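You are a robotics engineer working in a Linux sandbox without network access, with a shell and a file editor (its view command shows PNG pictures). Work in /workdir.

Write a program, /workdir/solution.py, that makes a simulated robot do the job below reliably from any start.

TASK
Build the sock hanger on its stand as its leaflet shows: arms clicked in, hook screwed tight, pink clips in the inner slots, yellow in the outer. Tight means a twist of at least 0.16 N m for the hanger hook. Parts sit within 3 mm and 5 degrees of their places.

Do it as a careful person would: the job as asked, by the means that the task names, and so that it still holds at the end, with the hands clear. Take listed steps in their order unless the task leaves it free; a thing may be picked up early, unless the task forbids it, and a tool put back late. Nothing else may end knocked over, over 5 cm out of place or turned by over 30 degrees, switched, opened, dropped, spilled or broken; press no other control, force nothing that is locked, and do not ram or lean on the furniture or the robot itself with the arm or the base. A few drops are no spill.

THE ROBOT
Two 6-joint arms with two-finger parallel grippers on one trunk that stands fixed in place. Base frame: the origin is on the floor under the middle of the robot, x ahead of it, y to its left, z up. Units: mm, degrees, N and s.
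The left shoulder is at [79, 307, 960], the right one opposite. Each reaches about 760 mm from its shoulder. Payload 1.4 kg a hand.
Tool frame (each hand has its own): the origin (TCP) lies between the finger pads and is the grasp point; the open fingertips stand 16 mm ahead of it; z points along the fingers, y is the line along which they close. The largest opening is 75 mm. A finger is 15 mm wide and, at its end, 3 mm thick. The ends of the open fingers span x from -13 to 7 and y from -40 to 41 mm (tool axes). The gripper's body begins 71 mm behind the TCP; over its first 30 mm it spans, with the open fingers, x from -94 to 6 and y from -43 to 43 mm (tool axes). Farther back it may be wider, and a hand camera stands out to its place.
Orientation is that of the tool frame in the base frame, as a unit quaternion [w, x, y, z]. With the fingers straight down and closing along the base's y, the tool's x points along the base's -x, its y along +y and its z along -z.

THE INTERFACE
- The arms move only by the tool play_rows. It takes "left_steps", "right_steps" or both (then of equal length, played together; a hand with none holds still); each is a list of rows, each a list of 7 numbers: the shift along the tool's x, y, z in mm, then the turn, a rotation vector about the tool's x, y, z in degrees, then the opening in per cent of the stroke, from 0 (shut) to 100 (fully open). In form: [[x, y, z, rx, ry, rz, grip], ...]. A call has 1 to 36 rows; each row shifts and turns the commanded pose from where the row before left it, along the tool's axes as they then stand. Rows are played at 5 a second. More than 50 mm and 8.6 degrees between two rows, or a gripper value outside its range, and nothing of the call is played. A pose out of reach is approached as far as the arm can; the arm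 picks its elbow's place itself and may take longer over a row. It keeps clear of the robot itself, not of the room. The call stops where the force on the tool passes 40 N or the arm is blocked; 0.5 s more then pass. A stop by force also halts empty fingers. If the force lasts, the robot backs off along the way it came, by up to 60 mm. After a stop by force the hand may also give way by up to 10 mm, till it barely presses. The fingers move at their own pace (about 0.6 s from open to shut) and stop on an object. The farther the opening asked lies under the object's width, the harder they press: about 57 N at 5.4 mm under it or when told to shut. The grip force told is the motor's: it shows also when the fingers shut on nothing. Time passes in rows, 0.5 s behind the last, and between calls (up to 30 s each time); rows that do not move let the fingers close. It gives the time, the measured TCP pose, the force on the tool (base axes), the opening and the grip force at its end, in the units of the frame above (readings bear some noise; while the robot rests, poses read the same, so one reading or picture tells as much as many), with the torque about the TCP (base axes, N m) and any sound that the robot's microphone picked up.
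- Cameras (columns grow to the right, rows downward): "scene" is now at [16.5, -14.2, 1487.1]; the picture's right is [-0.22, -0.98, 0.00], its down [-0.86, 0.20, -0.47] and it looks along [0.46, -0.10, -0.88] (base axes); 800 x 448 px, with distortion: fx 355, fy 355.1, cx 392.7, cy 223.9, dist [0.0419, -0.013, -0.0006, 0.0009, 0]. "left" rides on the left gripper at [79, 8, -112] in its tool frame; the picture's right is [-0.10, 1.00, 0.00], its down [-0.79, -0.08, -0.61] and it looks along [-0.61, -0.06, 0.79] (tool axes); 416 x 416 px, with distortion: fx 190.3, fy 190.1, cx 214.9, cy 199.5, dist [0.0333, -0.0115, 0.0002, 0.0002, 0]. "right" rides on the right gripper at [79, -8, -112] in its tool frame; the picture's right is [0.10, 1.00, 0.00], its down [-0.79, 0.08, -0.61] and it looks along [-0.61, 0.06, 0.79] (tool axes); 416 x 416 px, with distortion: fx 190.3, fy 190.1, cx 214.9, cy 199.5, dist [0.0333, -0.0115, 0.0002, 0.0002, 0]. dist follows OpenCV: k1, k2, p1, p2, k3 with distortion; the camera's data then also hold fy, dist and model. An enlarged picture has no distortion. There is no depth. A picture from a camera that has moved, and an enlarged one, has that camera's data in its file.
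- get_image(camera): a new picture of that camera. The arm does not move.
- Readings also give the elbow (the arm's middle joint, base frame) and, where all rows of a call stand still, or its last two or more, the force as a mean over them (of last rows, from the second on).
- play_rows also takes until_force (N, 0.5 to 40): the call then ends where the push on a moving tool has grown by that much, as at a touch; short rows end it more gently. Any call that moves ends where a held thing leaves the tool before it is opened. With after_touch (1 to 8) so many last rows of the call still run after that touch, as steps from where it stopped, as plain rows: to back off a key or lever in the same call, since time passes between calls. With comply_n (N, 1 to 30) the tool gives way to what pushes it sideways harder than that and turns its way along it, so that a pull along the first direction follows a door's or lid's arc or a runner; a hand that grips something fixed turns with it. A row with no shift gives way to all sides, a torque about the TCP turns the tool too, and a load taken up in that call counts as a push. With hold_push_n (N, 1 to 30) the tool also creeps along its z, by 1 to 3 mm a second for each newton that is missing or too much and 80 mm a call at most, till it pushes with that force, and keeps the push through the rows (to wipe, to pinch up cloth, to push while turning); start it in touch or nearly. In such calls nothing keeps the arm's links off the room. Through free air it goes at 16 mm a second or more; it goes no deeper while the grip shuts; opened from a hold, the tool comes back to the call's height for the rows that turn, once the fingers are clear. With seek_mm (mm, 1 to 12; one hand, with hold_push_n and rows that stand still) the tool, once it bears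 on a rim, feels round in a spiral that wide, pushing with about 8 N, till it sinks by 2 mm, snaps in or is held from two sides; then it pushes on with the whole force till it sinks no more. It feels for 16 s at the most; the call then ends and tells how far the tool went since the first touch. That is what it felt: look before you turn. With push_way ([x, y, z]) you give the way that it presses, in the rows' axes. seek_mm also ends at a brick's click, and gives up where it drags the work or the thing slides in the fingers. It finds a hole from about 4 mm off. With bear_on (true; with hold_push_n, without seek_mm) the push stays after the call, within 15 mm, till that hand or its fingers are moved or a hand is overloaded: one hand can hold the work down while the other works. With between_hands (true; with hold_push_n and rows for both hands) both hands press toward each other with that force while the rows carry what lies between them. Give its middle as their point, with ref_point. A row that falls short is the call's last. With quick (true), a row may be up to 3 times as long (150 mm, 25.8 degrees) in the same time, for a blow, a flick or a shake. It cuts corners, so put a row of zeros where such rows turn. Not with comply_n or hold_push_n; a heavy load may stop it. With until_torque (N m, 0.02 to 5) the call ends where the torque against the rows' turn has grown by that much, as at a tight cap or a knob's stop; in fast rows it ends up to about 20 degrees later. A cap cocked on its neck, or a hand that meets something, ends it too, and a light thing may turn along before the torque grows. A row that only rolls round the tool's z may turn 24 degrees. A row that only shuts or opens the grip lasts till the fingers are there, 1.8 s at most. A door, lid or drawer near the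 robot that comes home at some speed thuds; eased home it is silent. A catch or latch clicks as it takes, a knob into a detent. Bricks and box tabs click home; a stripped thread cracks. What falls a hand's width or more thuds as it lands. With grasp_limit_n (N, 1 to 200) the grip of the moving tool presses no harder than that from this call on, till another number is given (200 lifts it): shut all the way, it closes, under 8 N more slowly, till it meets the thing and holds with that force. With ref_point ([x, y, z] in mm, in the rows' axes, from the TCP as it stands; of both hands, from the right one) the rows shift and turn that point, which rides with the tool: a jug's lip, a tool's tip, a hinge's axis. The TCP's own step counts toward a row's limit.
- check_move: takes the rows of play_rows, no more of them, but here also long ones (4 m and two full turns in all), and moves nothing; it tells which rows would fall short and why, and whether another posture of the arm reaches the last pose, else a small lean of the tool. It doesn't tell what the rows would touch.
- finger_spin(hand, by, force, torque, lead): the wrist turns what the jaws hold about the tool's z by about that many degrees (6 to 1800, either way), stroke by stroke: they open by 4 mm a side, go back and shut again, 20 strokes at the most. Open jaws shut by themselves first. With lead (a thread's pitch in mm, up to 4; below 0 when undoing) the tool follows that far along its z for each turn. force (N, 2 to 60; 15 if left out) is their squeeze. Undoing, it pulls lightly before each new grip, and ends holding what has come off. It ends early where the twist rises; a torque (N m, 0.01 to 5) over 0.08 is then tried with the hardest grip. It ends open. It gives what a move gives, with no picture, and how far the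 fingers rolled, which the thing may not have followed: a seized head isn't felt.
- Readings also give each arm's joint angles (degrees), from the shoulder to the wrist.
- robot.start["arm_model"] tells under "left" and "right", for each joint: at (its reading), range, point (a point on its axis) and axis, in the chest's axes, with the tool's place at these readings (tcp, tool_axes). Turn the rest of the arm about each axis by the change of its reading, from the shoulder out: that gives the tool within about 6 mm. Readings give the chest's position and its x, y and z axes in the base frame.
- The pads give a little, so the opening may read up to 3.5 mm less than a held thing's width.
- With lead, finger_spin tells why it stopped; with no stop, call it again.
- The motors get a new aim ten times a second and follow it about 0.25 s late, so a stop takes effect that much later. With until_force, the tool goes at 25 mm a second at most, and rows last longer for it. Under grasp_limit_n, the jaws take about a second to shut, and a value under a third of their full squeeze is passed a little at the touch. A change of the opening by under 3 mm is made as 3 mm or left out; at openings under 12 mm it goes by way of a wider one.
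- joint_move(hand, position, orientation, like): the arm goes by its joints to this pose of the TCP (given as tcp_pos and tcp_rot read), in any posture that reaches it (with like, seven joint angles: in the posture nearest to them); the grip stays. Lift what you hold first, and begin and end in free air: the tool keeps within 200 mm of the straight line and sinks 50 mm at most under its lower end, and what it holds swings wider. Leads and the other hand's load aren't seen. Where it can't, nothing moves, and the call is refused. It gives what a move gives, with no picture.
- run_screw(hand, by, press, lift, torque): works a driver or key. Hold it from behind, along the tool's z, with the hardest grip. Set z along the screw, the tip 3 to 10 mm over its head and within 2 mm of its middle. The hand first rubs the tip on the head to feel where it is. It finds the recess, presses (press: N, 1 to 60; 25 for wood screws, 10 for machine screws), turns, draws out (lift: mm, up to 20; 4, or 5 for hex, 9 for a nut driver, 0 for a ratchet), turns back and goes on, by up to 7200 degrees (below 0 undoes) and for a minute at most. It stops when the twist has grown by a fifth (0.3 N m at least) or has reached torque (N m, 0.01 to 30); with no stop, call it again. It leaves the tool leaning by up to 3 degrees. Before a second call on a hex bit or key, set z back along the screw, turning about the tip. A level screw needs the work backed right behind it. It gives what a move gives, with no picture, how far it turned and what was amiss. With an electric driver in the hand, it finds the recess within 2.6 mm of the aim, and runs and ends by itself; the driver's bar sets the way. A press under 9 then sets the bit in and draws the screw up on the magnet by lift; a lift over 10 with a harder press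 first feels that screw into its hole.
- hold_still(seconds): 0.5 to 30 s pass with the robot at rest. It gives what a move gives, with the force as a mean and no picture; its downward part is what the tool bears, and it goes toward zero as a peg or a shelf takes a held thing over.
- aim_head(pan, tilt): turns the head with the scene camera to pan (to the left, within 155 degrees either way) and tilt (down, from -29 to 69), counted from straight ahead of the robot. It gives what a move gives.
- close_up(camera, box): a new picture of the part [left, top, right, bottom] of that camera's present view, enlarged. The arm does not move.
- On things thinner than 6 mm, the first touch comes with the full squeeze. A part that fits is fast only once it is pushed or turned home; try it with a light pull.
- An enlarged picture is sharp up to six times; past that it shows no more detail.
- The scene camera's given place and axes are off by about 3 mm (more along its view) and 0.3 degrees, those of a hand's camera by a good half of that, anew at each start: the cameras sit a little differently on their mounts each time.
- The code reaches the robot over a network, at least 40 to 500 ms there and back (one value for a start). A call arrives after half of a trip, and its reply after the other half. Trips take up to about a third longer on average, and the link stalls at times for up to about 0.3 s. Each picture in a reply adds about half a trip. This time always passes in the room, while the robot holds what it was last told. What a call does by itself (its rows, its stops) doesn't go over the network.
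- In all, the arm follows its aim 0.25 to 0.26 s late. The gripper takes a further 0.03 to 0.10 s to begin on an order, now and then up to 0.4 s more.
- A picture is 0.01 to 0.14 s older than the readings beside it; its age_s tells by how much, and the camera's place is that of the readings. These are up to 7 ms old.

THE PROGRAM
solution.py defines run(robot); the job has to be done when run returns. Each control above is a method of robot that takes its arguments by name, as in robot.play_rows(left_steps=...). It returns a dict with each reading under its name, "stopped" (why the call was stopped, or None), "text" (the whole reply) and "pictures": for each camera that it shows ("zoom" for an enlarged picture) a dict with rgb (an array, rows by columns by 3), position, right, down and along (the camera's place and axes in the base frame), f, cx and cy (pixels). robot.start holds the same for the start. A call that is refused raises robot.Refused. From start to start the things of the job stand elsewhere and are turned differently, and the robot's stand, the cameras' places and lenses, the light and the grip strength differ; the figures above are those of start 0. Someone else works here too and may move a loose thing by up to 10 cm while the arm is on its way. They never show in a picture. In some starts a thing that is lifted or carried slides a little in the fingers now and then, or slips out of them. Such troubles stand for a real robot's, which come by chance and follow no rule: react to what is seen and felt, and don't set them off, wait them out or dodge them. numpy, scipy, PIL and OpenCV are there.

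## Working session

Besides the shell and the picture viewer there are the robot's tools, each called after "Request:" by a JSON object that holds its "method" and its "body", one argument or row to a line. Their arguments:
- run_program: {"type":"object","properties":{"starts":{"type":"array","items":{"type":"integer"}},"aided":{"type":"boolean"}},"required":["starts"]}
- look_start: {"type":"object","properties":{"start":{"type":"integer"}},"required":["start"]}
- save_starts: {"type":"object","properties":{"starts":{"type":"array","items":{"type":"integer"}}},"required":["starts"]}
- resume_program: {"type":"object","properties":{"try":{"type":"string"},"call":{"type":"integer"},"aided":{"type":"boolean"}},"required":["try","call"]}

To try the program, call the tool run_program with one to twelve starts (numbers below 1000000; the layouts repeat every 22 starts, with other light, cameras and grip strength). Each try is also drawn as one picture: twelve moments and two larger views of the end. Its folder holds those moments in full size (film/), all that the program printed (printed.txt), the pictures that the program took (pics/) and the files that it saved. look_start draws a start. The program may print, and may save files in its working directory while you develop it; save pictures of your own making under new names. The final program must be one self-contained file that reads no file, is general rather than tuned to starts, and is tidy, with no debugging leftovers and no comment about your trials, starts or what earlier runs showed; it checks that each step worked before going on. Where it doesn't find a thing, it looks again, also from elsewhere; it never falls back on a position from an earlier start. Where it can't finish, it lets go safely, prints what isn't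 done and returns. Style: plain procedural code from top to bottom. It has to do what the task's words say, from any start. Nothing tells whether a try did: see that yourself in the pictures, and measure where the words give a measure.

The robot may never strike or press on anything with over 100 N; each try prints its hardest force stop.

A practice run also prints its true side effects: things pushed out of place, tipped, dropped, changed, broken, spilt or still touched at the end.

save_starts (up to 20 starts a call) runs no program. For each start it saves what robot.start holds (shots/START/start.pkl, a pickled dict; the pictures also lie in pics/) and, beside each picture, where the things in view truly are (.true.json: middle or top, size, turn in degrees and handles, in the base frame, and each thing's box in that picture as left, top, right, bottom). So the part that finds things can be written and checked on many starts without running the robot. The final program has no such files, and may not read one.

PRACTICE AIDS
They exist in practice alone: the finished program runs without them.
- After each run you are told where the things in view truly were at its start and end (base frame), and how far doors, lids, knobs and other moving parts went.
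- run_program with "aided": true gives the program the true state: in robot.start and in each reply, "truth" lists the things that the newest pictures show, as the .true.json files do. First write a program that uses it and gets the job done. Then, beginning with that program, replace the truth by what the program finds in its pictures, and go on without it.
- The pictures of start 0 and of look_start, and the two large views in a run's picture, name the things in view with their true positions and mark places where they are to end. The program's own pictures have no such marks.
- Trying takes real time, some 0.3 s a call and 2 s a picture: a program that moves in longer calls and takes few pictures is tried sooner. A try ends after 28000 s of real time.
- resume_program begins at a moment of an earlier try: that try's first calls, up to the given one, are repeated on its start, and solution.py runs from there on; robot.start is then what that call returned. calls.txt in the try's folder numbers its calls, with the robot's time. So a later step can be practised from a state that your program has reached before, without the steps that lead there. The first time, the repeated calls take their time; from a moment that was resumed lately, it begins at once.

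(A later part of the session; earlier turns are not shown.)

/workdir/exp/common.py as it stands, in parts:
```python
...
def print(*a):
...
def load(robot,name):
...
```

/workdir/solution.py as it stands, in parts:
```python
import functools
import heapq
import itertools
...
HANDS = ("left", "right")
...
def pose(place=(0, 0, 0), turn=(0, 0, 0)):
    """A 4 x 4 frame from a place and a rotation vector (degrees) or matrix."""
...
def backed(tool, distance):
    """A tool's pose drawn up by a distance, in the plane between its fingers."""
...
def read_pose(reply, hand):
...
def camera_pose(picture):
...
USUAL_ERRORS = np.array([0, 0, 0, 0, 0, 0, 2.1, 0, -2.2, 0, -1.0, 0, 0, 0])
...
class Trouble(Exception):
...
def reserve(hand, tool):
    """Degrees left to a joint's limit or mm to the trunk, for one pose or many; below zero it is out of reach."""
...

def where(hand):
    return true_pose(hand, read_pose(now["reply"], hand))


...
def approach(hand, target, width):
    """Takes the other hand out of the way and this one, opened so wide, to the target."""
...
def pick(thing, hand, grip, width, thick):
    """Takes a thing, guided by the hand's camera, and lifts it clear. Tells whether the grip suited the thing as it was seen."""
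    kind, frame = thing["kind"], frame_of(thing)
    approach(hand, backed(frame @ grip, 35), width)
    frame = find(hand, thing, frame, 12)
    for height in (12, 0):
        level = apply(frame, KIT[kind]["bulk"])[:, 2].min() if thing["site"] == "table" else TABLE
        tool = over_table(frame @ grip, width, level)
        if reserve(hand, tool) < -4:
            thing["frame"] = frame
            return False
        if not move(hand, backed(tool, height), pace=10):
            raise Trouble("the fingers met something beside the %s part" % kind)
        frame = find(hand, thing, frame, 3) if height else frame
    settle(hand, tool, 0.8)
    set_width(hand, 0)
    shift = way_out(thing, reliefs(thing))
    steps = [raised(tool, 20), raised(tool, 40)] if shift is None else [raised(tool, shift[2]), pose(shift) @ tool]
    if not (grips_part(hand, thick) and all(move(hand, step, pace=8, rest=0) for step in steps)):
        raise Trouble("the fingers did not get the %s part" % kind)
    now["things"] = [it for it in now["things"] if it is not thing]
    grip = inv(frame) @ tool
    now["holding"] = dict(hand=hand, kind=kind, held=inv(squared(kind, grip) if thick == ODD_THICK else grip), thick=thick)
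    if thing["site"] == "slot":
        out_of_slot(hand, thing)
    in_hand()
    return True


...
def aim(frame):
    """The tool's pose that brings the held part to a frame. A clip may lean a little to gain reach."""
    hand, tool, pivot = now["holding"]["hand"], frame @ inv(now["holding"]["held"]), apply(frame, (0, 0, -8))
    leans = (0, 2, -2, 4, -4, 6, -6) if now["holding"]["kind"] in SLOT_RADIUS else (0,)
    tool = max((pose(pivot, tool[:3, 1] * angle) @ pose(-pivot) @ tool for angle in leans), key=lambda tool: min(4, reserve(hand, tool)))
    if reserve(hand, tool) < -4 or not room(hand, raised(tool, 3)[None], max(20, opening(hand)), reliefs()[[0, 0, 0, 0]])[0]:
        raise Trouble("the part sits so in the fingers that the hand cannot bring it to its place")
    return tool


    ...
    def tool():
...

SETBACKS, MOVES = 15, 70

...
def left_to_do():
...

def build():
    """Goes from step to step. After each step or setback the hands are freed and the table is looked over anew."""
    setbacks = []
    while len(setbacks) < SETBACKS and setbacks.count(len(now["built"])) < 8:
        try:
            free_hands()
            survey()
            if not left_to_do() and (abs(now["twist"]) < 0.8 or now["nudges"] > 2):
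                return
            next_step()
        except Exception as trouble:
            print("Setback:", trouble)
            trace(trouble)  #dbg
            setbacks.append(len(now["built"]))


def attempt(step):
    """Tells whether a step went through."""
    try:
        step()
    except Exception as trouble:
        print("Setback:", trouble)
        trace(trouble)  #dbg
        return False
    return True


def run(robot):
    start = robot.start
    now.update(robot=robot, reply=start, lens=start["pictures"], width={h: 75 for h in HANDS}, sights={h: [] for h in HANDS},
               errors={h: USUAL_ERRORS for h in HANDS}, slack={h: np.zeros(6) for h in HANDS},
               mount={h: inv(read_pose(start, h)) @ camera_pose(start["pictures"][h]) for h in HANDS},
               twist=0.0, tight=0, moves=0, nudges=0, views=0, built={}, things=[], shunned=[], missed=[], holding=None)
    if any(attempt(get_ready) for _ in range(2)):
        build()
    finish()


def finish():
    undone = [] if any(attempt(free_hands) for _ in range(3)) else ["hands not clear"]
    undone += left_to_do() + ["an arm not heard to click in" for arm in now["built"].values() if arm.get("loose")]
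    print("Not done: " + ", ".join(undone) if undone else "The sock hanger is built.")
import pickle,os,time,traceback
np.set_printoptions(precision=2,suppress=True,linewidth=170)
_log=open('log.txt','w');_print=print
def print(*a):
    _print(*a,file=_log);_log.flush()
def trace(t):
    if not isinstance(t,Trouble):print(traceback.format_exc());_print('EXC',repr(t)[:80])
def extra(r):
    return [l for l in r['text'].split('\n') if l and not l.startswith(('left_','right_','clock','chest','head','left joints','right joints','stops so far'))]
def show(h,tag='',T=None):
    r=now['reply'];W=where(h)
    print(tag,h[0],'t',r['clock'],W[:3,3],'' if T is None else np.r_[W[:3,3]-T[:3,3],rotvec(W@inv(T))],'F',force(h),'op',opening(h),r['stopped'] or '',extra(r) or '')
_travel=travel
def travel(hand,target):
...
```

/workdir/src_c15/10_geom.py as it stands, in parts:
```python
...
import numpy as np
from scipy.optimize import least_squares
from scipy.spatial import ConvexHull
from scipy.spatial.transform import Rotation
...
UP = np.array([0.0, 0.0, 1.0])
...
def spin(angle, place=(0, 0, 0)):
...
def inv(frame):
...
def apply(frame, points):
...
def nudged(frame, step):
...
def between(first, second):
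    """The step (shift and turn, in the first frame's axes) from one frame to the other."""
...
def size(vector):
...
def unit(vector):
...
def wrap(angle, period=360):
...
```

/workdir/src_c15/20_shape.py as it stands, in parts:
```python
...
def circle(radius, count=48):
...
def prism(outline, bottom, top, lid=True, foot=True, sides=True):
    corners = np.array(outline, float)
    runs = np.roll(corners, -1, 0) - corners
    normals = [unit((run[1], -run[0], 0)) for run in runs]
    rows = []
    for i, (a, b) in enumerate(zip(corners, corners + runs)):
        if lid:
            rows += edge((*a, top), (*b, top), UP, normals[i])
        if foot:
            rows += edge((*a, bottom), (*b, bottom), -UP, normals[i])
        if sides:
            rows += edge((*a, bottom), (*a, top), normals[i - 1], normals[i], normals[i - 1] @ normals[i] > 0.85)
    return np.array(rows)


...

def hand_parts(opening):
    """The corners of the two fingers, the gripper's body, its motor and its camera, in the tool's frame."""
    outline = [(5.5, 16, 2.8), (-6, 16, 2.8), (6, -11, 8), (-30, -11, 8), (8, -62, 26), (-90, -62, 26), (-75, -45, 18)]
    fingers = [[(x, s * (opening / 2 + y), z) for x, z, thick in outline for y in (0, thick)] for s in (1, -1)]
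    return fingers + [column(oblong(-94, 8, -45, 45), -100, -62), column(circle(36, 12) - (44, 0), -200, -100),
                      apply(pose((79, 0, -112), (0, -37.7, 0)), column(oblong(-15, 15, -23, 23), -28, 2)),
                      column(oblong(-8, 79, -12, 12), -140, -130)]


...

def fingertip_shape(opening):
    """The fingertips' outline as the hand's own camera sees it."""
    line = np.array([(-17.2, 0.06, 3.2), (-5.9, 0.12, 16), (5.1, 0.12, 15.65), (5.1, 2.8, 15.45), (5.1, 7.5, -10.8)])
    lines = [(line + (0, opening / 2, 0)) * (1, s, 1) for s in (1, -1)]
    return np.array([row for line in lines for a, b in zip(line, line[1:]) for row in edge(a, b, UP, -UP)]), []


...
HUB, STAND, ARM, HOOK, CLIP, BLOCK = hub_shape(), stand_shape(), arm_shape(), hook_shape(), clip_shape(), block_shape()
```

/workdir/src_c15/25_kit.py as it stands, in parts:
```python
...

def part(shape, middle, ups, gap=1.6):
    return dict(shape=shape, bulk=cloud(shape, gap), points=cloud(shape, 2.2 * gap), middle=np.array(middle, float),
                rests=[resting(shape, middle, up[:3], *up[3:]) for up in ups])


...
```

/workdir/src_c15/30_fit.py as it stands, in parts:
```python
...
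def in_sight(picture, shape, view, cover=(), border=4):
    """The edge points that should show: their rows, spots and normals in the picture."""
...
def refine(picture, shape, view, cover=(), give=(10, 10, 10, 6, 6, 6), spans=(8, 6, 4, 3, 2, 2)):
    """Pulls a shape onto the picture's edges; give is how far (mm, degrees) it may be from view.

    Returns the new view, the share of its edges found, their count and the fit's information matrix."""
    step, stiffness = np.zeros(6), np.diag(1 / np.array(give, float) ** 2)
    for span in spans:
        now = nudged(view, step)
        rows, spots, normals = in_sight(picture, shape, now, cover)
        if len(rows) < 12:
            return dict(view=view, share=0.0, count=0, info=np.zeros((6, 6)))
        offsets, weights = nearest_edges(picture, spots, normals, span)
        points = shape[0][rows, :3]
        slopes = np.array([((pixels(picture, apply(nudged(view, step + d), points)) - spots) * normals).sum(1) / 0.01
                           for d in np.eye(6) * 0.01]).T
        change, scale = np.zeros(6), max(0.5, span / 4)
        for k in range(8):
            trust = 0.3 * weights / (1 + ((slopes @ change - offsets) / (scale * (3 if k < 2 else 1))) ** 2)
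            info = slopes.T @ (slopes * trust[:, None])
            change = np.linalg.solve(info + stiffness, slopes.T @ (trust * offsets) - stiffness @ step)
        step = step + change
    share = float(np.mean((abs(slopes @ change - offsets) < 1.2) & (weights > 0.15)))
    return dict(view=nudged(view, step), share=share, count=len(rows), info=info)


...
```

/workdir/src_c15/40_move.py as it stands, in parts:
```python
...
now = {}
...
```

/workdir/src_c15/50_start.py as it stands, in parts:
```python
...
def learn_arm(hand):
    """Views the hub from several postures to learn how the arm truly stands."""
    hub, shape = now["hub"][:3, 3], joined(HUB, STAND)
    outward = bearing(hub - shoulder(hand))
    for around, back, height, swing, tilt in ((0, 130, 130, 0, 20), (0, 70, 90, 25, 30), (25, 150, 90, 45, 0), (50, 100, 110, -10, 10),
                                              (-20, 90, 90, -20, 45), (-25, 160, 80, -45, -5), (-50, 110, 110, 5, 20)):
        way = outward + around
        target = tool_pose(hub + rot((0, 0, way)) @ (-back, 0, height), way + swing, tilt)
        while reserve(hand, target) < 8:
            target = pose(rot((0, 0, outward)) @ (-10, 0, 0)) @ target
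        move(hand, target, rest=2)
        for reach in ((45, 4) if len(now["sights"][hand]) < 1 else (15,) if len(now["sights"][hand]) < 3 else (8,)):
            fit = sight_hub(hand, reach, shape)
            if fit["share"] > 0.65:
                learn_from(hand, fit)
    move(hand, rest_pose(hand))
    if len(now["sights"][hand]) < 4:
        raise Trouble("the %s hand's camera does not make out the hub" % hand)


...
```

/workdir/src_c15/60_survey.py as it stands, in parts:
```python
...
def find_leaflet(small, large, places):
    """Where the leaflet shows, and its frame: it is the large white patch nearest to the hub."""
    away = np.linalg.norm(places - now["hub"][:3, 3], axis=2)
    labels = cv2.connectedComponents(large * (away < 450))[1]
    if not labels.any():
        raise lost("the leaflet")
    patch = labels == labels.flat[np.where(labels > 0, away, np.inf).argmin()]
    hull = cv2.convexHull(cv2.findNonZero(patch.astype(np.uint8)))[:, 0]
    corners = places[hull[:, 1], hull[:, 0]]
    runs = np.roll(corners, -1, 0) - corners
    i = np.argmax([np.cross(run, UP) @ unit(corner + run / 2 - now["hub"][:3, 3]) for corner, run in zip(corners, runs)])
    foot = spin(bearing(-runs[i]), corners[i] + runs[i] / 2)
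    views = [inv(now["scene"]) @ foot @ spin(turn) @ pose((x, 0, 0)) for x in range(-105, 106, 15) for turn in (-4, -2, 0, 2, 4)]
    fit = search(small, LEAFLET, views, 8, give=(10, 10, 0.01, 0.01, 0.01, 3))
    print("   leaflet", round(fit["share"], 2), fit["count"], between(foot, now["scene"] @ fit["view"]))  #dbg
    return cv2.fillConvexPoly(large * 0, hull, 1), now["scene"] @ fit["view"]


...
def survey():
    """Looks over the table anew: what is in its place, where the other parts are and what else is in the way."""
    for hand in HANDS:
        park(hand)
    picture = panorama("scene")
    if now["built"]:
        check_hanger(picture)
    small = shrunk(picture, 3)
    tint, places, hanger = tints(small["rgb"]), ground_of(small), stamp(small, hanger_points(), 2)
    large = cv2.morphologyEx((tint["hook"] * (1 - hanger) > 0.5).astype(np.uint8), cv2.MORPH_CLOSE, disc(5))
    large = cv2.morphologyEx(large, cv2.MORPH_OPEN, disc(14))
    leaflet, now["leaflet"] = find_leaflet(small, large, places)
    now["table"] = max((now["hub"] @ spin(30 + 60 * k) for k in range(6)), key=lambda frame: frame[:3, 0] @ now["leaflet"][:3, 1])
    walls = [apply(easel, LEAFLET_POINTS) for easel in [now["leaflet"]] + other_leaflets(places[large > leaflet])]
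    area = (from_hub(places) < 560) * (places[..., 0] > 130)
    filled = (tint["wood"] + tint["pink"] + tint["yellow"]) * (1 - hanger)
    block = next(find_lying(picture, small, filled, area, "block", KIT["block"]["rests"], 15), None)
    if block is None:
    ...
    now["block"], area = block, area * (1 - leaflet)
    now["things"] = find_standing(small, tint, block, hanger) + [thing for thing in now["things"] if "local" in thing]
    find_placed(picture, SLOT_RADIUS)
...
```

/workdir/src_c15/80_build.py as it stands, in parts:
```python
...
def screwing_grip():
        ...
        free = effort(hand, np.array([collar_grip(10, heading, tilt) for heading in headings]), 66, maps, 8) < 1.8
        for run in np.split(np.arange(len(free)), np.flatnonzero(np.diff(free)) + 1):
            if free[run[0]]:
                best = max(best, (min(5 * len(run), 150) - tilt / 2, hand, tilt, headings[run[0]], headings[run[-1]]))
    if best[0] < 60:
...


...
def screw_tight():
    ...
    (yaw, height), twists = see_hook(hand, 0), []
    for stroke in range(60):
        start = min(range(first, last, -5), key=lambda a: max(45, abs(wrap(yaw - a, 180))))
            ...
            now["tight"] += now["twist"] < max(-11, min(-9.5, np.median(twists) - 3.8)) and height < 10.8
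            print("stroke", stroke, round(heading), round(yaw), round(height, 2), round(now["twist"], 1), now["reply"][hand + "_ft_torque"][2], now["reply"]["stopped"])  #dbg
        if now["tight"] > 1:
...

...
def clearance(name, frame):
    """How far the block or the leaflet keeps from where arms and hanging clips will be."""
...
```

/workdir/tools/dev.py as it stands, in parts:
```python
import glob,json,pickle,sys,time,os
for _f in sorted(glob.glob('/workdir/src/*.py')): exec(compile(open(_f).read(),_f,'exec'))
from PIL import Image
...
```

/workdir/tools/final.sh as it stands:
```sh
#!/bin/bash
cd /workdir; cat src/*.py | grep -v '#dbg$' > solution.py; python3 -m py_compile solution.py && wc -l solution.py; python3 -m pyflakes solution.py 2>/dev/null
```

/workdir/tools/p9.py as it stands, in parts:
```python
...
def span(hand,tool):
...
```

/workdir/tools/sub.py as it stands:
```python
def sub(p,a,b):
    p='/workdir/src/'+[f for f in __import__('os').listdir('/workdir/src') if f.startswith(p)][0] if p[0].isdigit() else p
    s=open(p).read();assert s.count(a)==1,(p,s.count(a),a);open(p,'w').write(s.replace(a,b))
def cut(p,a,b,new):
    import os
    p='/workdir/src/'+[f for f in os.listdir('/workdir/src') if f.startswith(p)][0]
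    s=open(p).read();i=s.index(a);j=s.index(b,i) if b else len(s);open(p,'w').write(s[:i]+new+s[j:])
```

View /workdir/runs/054_start10/pics/000_scene.png

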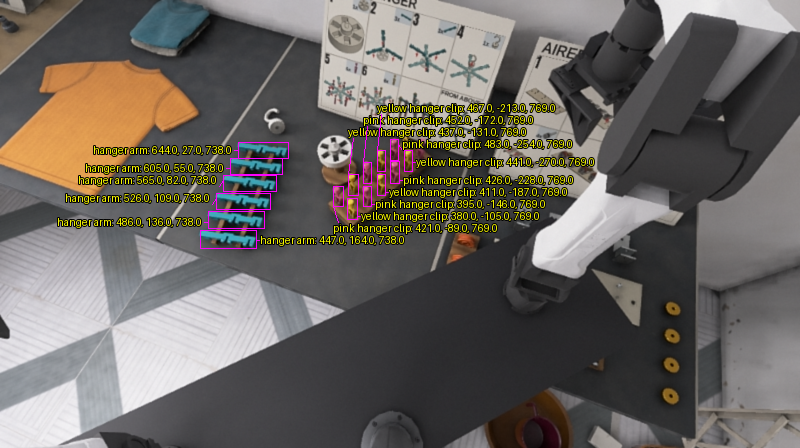

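View /workdir/runs/055_start8/pics/000_scene.png

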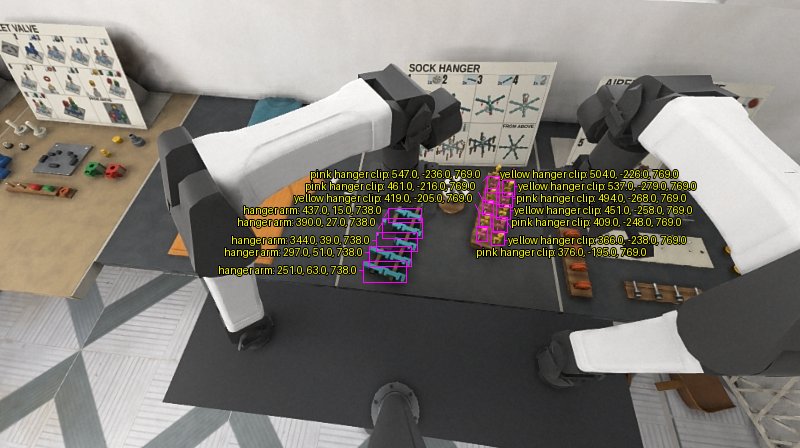

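View /workdir/runs/052_start54/film.png

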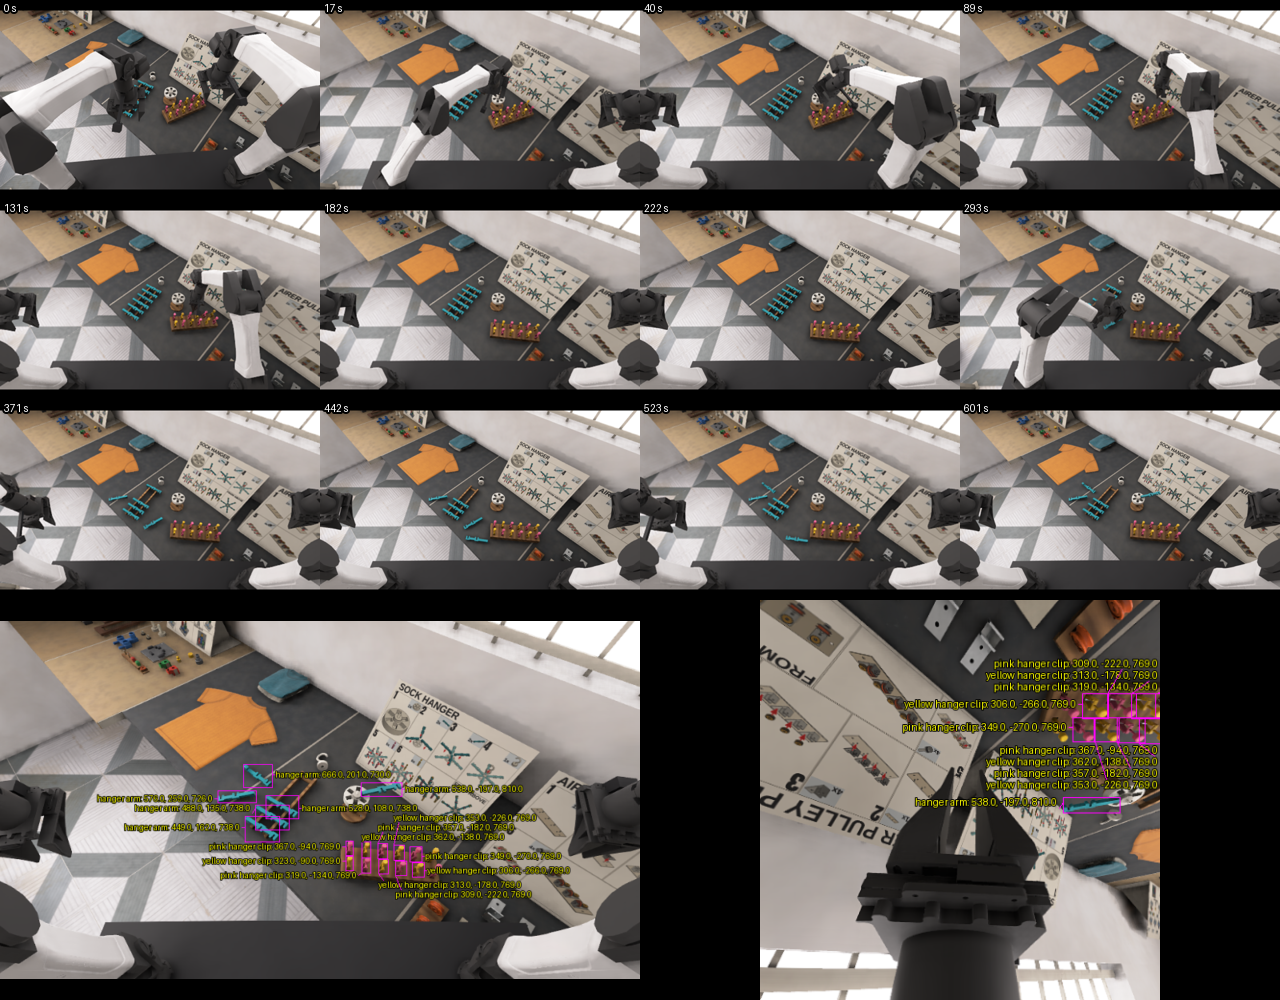

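```bash
cd /workdir; cat > /tmp/blk.py <<'E'
exec(open('/workdir/tools/dev.py').read())
import re
seen={}
for d in sorted(glob.glob('/workdir/runs/0[45]*_start*'),reverse=True):
    s=int(d.split('start')[1]);L=s%22
    if L in seen: continue
    fs=sorted(glob.glob(d+'/sv*.pkl'))
    if len(fs)<3: continue
    st=[pickle.load(open(f,'rb')) for f in fs[1:2]+fs[-1:]]
    if 'block' not in st[0]: continue
    seen[L]=(d,st)
rng=np.random.default_rng(0)
for L in sorted(seen):
    d,(a,b)=seen[L];hub=a['hub'];home=a['block'];now.update(hub=hub)
    feet=np.array([apply(hub@spin(60*k+t),(r+dx,dy,0)) for k in range(6) for t in (-2,0,2) for r in (76,125) for dx in(-5,0,5) for dy in (-5,5)]+[apply(hub,(*c,0)) for c in circle(42,24)])
    def clr(f,pts=feet):
        x,y,_=apply(inv(f),pts).T
        return np.maximum(abs(x)-40,abs(y)-130).min()
    best=(999,)
    if clr(home)<2:
      for turn in range(-27,28,3):
        for r in range(0,100,2):
            ok=[ang for ang in range(0,360,6) if clr(home@spin(turn,(r*np.cos(np.radians(ang)),r*np.sin(np.radians(ang)),0)))>2]
            if ok: best=min(best,(r,turn,ok[0]));break
    print(L,d[-13:],'sweep clr',round(clearance('block',home),1),'final clr',round(clr(home),1),'least move',best,'moved',round(size((b['block']-home)[:2,3])),round(wrap(between(home,b['block'])[5],180)))
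E
python3 /tmp/blk.py
```

```text
0 /053_start110 sweep clr 45.1 final clr 57.5 least move (999,) moved 0 0
1 /053_start111 sweep clr 2.1 final clr 18.3 least move (999,) moved 1 0
2 s/049_start68 sweep clr -2.2 final clr 10.7 least move (999,) moved 4 -2
3 s/046_start47 sweep clr 24.3 final clr 30.1 least move (999,) moved 1 0
4 s/046_start48 sweep clr 6.0 final clr 12.9 least move (999,) moved 1 0
5 s/052_start49 sweep clr 41.3 final clr 49.2 least move (999,) moved 0 0
6 s/046_start50 sweep clr 63.9 final clr 71.3 least move (999,) moved 1 0
7 s/046_start51 sweep clr -6.4 final clr 6.4 least move (999,) moved 5 -2
8 s/046_start52 sweep clr -51.6 final clr -40.0 least move (42, -18, 156) moved 60 18
9 s/046_start53 sweep clr -7.4 final clr -2.4 least move (0, -27, 0) moved 9 -3
10 s/052_start54 sweep clr -73.1 final clr -37.8 least move (62, -3, 168) moved 106 -25
11 s/052_start55 sweep clr 50.4 final clr 57.8 least move (999,) moved 0 0
12 /053_start100 sweep clr -40.4 final clr -33.5 least move (10, -27, 144) moved 37 -8
13 /053_start101 sweep clr 58.2 final clr 65.1 least move (999,) moved 3 0
14 /053_start102 sweep clr 31.0 final clr 40.7 least move (999,) moved 0 0
15 /053_start103 sweep clr -12.1 final clr -5.1 least move (8, -9, 0) moved 16 4
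16 /053_start104 sweep clr -4.4 final clr 6.5 least move (999,) moved 5 -2
17 /053_start105 sweep clr -40.0 final clr -29.2 least move (30, -27, 330) moved 48 -11
18 /053_start106 sweep clr -14.1 final clr 11.1 least move (999,) moved 12 -5
19 /053_start107 sweep clr 39.4 final clr 46.3 least move (999,) moved 0 0
20 /053_start108 sweep clr -47.4 final clr -36.8 least move (24, -27, 324) moved 44 -9
21 /053_start109 sweep clr 32.5 final clr 40.2 least move (999,) moved 1 0
```

```bash
cd /workdir; cat > /tmp/e.py <<'E'
exec(open('/workdir/tools/sub.py').read())
sub('75','''    approach(hand, backed(frame @ grip, 35), width)
''','''    approach(hand, within_reach(hand, [backed(frame @ grip, height) for height in (35, 28, 20)]), width)
''')
sub('40','''def where(hand):''','''def within_reach(hand, tools):
    """The first of some poses that is well within reach, or else the one that comes nearest to it."""
    return max(tools, key=lambda tool: min(4, reserve(hand, tool)))


def where(hand):''')
sub('80','''    tool = max((pose(pivot, tool[:3, 1] * angle) @ pose(-pivot) @ tool for angle in leans), key=lambda tool: min(4, reserve(hand, tool)))
''','''    tool = within_reach(hand, [pose(pivot, tool[:3, 1] * angle) @ pose(-pivot) @ tool for angle in leans])
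''')
cut('80','def build():',None,'''def attempt(step):
    """Tells whether a step went through."""
    try:
        step()
    except Exception as trouble:
        print("Setback:", trouble)
        trace(trouble)  #dbg
        return False
    return True


def build():
    """Goes from step to step. After each step or setback the hands are freed and the table is looked over anew."""
    setbacks = []
    while len(setbacks) < SETBACKS and setbacks.count(len(now["built"])) < SETBACKS_IN_A_ROW:
        seen = attempt(free_hands) and attempt(survey)
        if seen and not left_to_do() and (abs(now["twist"]) < 0.8 or now["nudges"] > 2):
            return
        if not (seen and attempt(next_step)):
            setbacks.append(len(now["built"]))


def finish():
    """Frees the hands and tells what is not done."""
    undone = [] if any(attempt(free_hands) for _ in range(3)) else ["hands not clear"]
    undone += left_to_do() + ["an arm not heard to click in" for arm in now["built"].values() if arm.get("loose")]
    print("Not done: " + ", ".join(undone) if undone else "The sock hanger is built.")


def run(robot):
    start = robot.start
    now.update(robot=robot, reply=start, lens=start["pictures"], width={h: 75 for h in HANDS}, sights={h: [] for h in HANDS},
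               errors={h: USUAL_ERRORS for h in HANDS}, slack={h: np.zeros(6) for h in HANDS},
               mount={h: inv(read_pose(start, h)) @ camera_pose(start["pictures"][h]) for h in HANDS},
               twist=0.0, tight=0, moves=0, nudges=0, views=0, built={}, things=[], shunned=[], missed=[], holding=None)
    if any(attempt(get_ready) for _ in range(2)):
        build()
    finish()
''')
sub('80','SETBACKS, MOVES = 15, 70','SETBACKS, SETBACKS_IN_A_ROW, MOVES = 15, 8, 70')
sub('10','import functools\n','''"""Builds the sock hanger on its stand: six arms clicked in, the hook screwed tight, pink clips inside, yellow outside.

Everything is found by fitting the parts' outlines to pictures. The hub serves as a gauge for the arms' errors,
each grip and each placing is guided by the hand's camera, and the table is looked over after every step.
Units are mm, degrees and N; a frame is a 4 x 4 matrix."""

import functools
''')
E
python3 /tmp/e.py; tools/final.sh; cat > tools/lint.py <<'E'
import ast,re,builtins,sys
src=open('/workdir/solution.py').read();t=ast.parse(src)
top=set()
for n in t.body:
    if isinstance(n,(ast.FunctionDef,ast.ClassDef)):
        if n.name in top:print('twice',n.name)
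        top.add(n.name)
    elif isinstance(n,ast.Assign):
        top|={x.id for tg in n.targets for x in ast.walk(tg) if isinstance(x,ast.Name) and isinstance(x.ctx,ast.Store)}
    elif isinstance(n,(ast.Import,ast.ImportFrom)):top|={(a.asname or a.name).split('.')[0] for a in n.names}
loads={x.id for x in ast.walk(t) if isinstance(x,ast.Name) and isinstance(x.ctx,ast.Load)}
print('unused',top-loads)
for f in t.body:
    if isinstance(f,ast.FunctionDef):
        st={x.id for x in ast.walk(f) if isinstance(x,ast.Name) and isinstance(x.ctx,ast.Store)}|{a.arg for x in ast.walk(f) if isinstance(x,ast.arguments) for a in x.args+x.kwonlyargs+[y for y in(x.vararg,x.kwarg) if y]}|{x.name for x in ast.walk(f) if isinstance(x,(ast.FunctionDef,ast.ExceptHandler)) and x is not f and x.name}
        ld={x.id for x in ast.walk(f) if isinstance(x,ast.Name) and isinstance(x.ctx,ast.Load)}
        if st-ld-{'_'}:print(f.name,'unused locals',st-ld-{'_'})
        if ld-st-top-set(dir(builtins)):print(f.name,'UNDEFINED',ld-st-top-set(dir(builtins)))
        if st&top:print(f.name,'shadows',st&top)
print('long',[(i+1,len(l)) for i,l in enumerate(src.split('\n')) if len(l)>int((sys.argv+[130])[1])])
print('blank3',[m.start() for m in re.finditer('\n\n\n\n',src)])
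E
python3 tools/lint.py
```

```text
2294 solution.py
unused {'least_squares'}
prism shadows {'run'}
joined shadows {'part'}
clip_shape shadows {'part'}
hand_parts shadows {'opening'}
fingertip_shape shadows {'opening'}
refine shadows {'now'}
slide shadows {'pick', 'cells'}
sight shadows {'part'}
learn_arm shadows {'around'}
best_fit shadows {'part'}
find_leaflet shadows {'run'}
scene_fit shadows {'part'}
survey shadows {'hanger'}
screwing_grip shadows {'run'}
screw_tight unused locals {'stroke'}
long [(442, 139), (445, 134), (451, 135), (506, 136), (711, 131), (839, 135), (984, 136), (1031, 136), (1040, 144), (1173, 143), (1223, 136), (1239, 132), (1272, 143), (1273, 134), (1280, 140), (1334, 133), (1353, 138), (1446, 132), (1492, 140), (1505, 140), (1545, 131), (1562, 146), (1620, 143), (1626, 138), (1669, 131), (1691, 137), (1709, 135), (1716, 131), (1798, 141), (1839, 138), (1874, 145), (1926, 141), (2031, 132), (2077, 131), (2120, 141), (2123, 137), (2147, 143), (2238, 134)]
blank3 [16474]
```

```bash
cd /workdir; cat > /tmp/e.py <<'E'
exec(open('/workdir/tools/sub.py').read())
import re
sub('10','from scipy.optimize import least_squares\n','')
sub('25','def part(shape','def kit_entry(shape')
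p='/workdir/src/25_kit.py';s=open(p).read();s=re.sub(r'\bpart\((ARM|HOOK|CLIP|BLOCK)',r'kit_entry(\1',s);open(p,'w').write(s)
sub('20','normals = [unit((run[1], -run[0], 0)) for run in runs]','normals = [unit((dy, -dx, 0)) for dx, dy in runs]')
sub('20','def hand_parts(opening)','def hand_parts(width)')
sub('20','(x, s * (opening / 2 + y), z)','(x, s * (width / 2 + y), z)')
sub('20','def fingertip_shape(opening)','def fingertip_shape(width)')
sub('20','(0, opening / 2, 0)','(0, width / 2, 0)')
sub('30','''        now = nudged(view, step)
        rows, spots, normals = in_sight(picture, shape, now, cover)
''','''        rows, spots, normals = in_sight(picture, shape, nudged(view, step), cover)
''')
p='/workdir/src/30_fit.py';s=open(p).read();s=re.sub(r'\bpick\b','few',s);s=re.sub(r'\bcells\b','corners',s);open(p,'w').write(s)
sub('50','for around, back,','for aside, back,');sub('50','outward + around','outward + aside')
sub('60','np.cross(run, UP) @ unit(corner + run / 2 - now["hub"][:3, 3]) for corner, run in zip(corners, runs)','np.cross(side, UP) @ unit(corner + side / 2 - now["hub"][:3, 3]) for corner, side in zip(corners, runs)')
sub('60','tint, places, hanger =','tint, places, built =');sub('60','(tint["hook"] * (1 - hanger)','(tint["hook"] * (1 - built)');sub('60','tint["yellow"]) * (1 - hanger)','tint["yellow"]) * (1 - built)');sub('60','block, hanger) +','block, built) +')
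sub('80','''        for run in np.split(np.arange(len(free)), np.flatnonzero(np.diff(free)) + 1):
            if free[run[0]]:
                best = max(best, (min(5 * len(run), 150) - tilt / 2, hand, tilt, headings[run[0]], headings[run[-1]]))''','''        for span in np.split(np.arange(len(free)), np.flatnonzero(np.diff(free)) + 1):
            if free[span[0]]:
                best = max(best, (min(5 * len(span), 150) - tilt / 2, hand, tilt, headings[span[0]], headings[span[-1]]))''')
sub('80','for stroke in range(60)','for _ in range(60)');sub('80','print("stroke", stroke, ','print("stroke", ')
for f in sorted(__import__('glob').glob('/workdir/src/*.py')):
    s=open(f).read().strip('\n')+'\n'
    open(f,'w').write(s if '10_' in f else '\n\n'+s)
E
python3 /tmp/e.py; tools/final.sh; python3 tools/lint.py; grep -n -E '^.{131,}$' src/*.py | grep -v '#dbg$' | cut -c5-
```

```text
2293 solution.py
unused {'run'}
long [(441, 139), (444, 139), (450, 135), (506, 136), (710, 131), (838, 134), (983, 136), (1030, 136), (1039, 144), (1172, 143), (1222, 136), (1238, 132), (1271, 143), (1272, 134), (1279, 140), (1333, 133), (1352, 138), (1445, 132), (1491, 140), (1504, 140), (1544, 131), (1561, 146), (1619, 143), (1625, 138), (1668, 131), (1690, 137), (1708, 135), (1715, 131), (1797, 141), (1838, 138), (1873, 145), (1925, 141), (2030, 132), (2076, 131), (2119, 141), (2122, 137), (2146, 143), (2237, 134)]
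blank3 []
25_kit.py:54:    return pose(pad, turn_onto(grip[:3, 1], across if kind == "hook" else across * (abs(across) == abs(across).max()))) @ pose(-pad) @ grip
25_kit.py:57:KIT = dict(arm=dict(kit_entry(ARM, (75, 0, 0), [(0, 0, 1, 7.2), (-0.098, 0, 1), (-1, 0, 0), (1, 0, 0), (0, 0, -1), (0, 1, 0), (0, -1, 0)]),
25_kit.py:63:                     **grips(CLIP, (0, 0, 8.2), range(0, 360, 5), 13, 28), stretches=[(0, 0, z) for z in (5, -38, -52, -66)], long=UP),
30_fit.py:49:        profile = profile + cv2.remap(toned(picture), grid[..., 0], grid[..., 1], cv2.INTER_LINEAR, borderMode=cv2.BORDER_REPLICATE) / 3
40_move.py:135:    """In free air: works off what the soft joints leave between the tool and its target, and grows less exacting with each try."""
50_start.py:84:    for aside, back, height, swing, tilt in ((0, 130, 130, 0, 20), (0, 70, 90, 25, 30), (25, 150, 90, 45, 0), (50, 100, 110, -10, 10),
55_world.py:114:        cost += 6 * (np.linalg.norm(tools[:, :3, 3] - tool[:3, 3], axis=1) < 15) * ((tools[:, :3, :3] * tool[:3, :3]).sum((1, 2)) > 2.9)
60_survey.py:12:    whole = dict(f=zoom * plain["f"], cx=width / 2 + zoom * (plain["cx"] - middle[0]), cy=height / 2 + zoom * (plain["cy"] - middle[1]),
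60_survey.py:21:        gain = np.median(shades_at(plain, spots_of(plain, apply(plain["eye"], 99 * rays(tile, spots)))) / shades_at(tile, spots.astype(int)), 0)
60_survey.py:155:        for frame in itertools.islice(find_lying(picture, small, tint[kind] * (1 - known_in(small)), area, kind, rests, tries), unfound(kind)):
60_survey.py:206:    fit = search(cropped(picture, apply(frames[0], shape[0][:, :3]), 60), shape, [inv(now["scene"]) @ frame for frame in frames], reach,
60_survey.py:222:        seen = scene_fit(picture, KIT[thing["kind"]]["shape"], frames, 2, around("scene", frames[0], thing), (1.5, 1.5, 1, 1, 1, 3))
60_survey.py:257:    ring = [apply(now["table"], (x, y, TABLE - HUB_TOP)) for x, y in ((-110, 0), (-30, 130), (-30, -130), (-220, -140), (-220, 140), (0, 300))]
60_survey.py:258:    ways = np.array([(heading, tilt, back) for heading in range(-120, 121, 15) for tilt in range(-15, 35, 15) for back in (130, 170)])
60_survey.py:265:            hand, i = easiest(tools, 75, reliefs(), (wrap(ways[:, 0] - inward) / 40) ** 2 + ((ways[:, 1] - 10) / 25) ** 2 + ways[:, 2] / 40)
70_plan.py:14:    if stop["site"] == "table" and points[:, 2].max() < HUB_TOP and (maps[2][cells(points[from_hub(points) < 155])] > HUB_TOP).any():
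70_plan.py:33:    usable = kit["fine"] & (rolling(tools) < 2.4) & (tools[..., 2, 2] < dict(stud=-0.62, slot=-0.08, hole=-0.08).get(stop["site"], -0.49))
70_plan.py:126:                leaves = np.array([tipped(c).min(0) if slanting(stop) else c for stop, c in zip(stops, takes)]).reshape(takes.shape)
70_plan.py:173:    landing = np.array([efforts(stop, later, True).min() + stop["strain"] + 2 * HOP * (kind not in SLOT_RADIUS and lean(stop["frame"]) > 30)
70_plan.py:186:                total = picks[i] + landing + rolling(ends) + 2 * (1 + ends[:, 2, 2]) + (lifts / 6) ** 2 + ((tops - ends[:, 2, 3]) / 30) ** 2
70_plan.py:226:    above = np.vstack([apply(hanger(), HUB_POINTS[::90])] + [apply(frame_of(it), KIT[it["kind"]]["points"][::3]) for it in hung()])
70_plan.py:243:                    if len(line) > 1 and reserve(hand, line[0]) > 3 and room(hand, swept, 0, floor).all() and untouched(above, swept, 0, 2).all():
75_carry.py:16:    ends = np.array([[joints_for(hand, inv(base) @ raised(tool, height - tool[2, 3]), 509) for tool in (start, target)] for height in heights])
75_carry.py:22:    cost = np.array([[np.array([1000, 20, 4, 0])[room(hand, raised(row, drop), width, maps, load)] for row in grid] for drop in (0, -12)])
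75_carry.py:66:    return dict(arm=column(oblong(max(15, x - 60), min(136, x + 63), -12, 9), -10, 9), hook=column(circle(36, 8), 0, 72)).get(kind)
75_carry.py:88:        guesses = [frame @ pose((0, 0, -65), (*tilt, 0)) @ pose((0, 0, 65)) for tilt in itertools.product((0, -3, 3), range(-12, 13, 3))]
75_carry.py:106:    fits = [refine(fit["picture"], CLIP, fit["view"] @ spin(turn), fit["cover"], (2, 2, 2, 2, 2, 0.1), (4, 3, 2, 2)) for turn in turns]
75_carry.py:113:    """Sees anew how the held part sits in the fingers, unless it is hidden; if it seems to have slid, it is sought more widely."""
75_carry.py:196:    tools = [tool_pose(spot, heading, tilt) for spot in free_spots(maps)[:5] for heading in range(-90, 91, 30) for tilt in range(-30, 61, 5)]
80_build.py:22:        fit = sight(hand, built_shape(), [hanger() @ spin(turn) for turn in turns], reach, (3, 3, 2, 0.7, 0.7, 4), cover, HUB[0][::9, :3])
80_build.py:57:    hand, i = easiest(raised(hanger() @ pokes, 2), 0, reliefs(), [np.sin(np.radians(heading)) ** 2 + (tilt / 40) ** 2 for heading, tilt in ways])
80_build.py:111:        fit = sight(hand, ARM, [frame @ spin(turn) for turn in turns], 6, (3, 3, 2, 1, 1, 1.5), cover, column(oblong(45, 136, -12, 9), 0, 9))
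80_build.py:219:    wind(hand, 10 * np.append(np.isinf(effort(hand, swings, 64, reliefs())), True).argmax(), hold_push_n=4, push_way=downward(hand))
80_build.py:266:        if not move(hand, *[collar_grip(height, a, tilt) for a in np.linspace(heading, start, int(abs(start - heading) / 6) + 2)]):
80_build.py:311:SWEEP = np.array([rot((0, 0, 60 * k + turn)) @ (radius, 0, 0) for k in range(6) for turn in range(-17, 10, 2) for radius in (100, 120, 137)])
80_build.py:314:              leaflet=(115, [((x, height * np.tan(np.pi / 6), height), (0, 1, 0)) for x in range(-160, 161, 20) for height in (35, 70)]))
80_build.py:338:    tips = np.array([tool_pose((0, 0, 0), heading, tilt) @ pose((0, 0, -13)) for heading in range(-150, 151, 15) for tilt in range(0, 65, 10)])
80_build.py:436:    return ["%d %s part(s) not in place" % (n, kind) for kind, n in missing.items() if n] + ["hook not tight"] * int(now["tight"] < 2)
```

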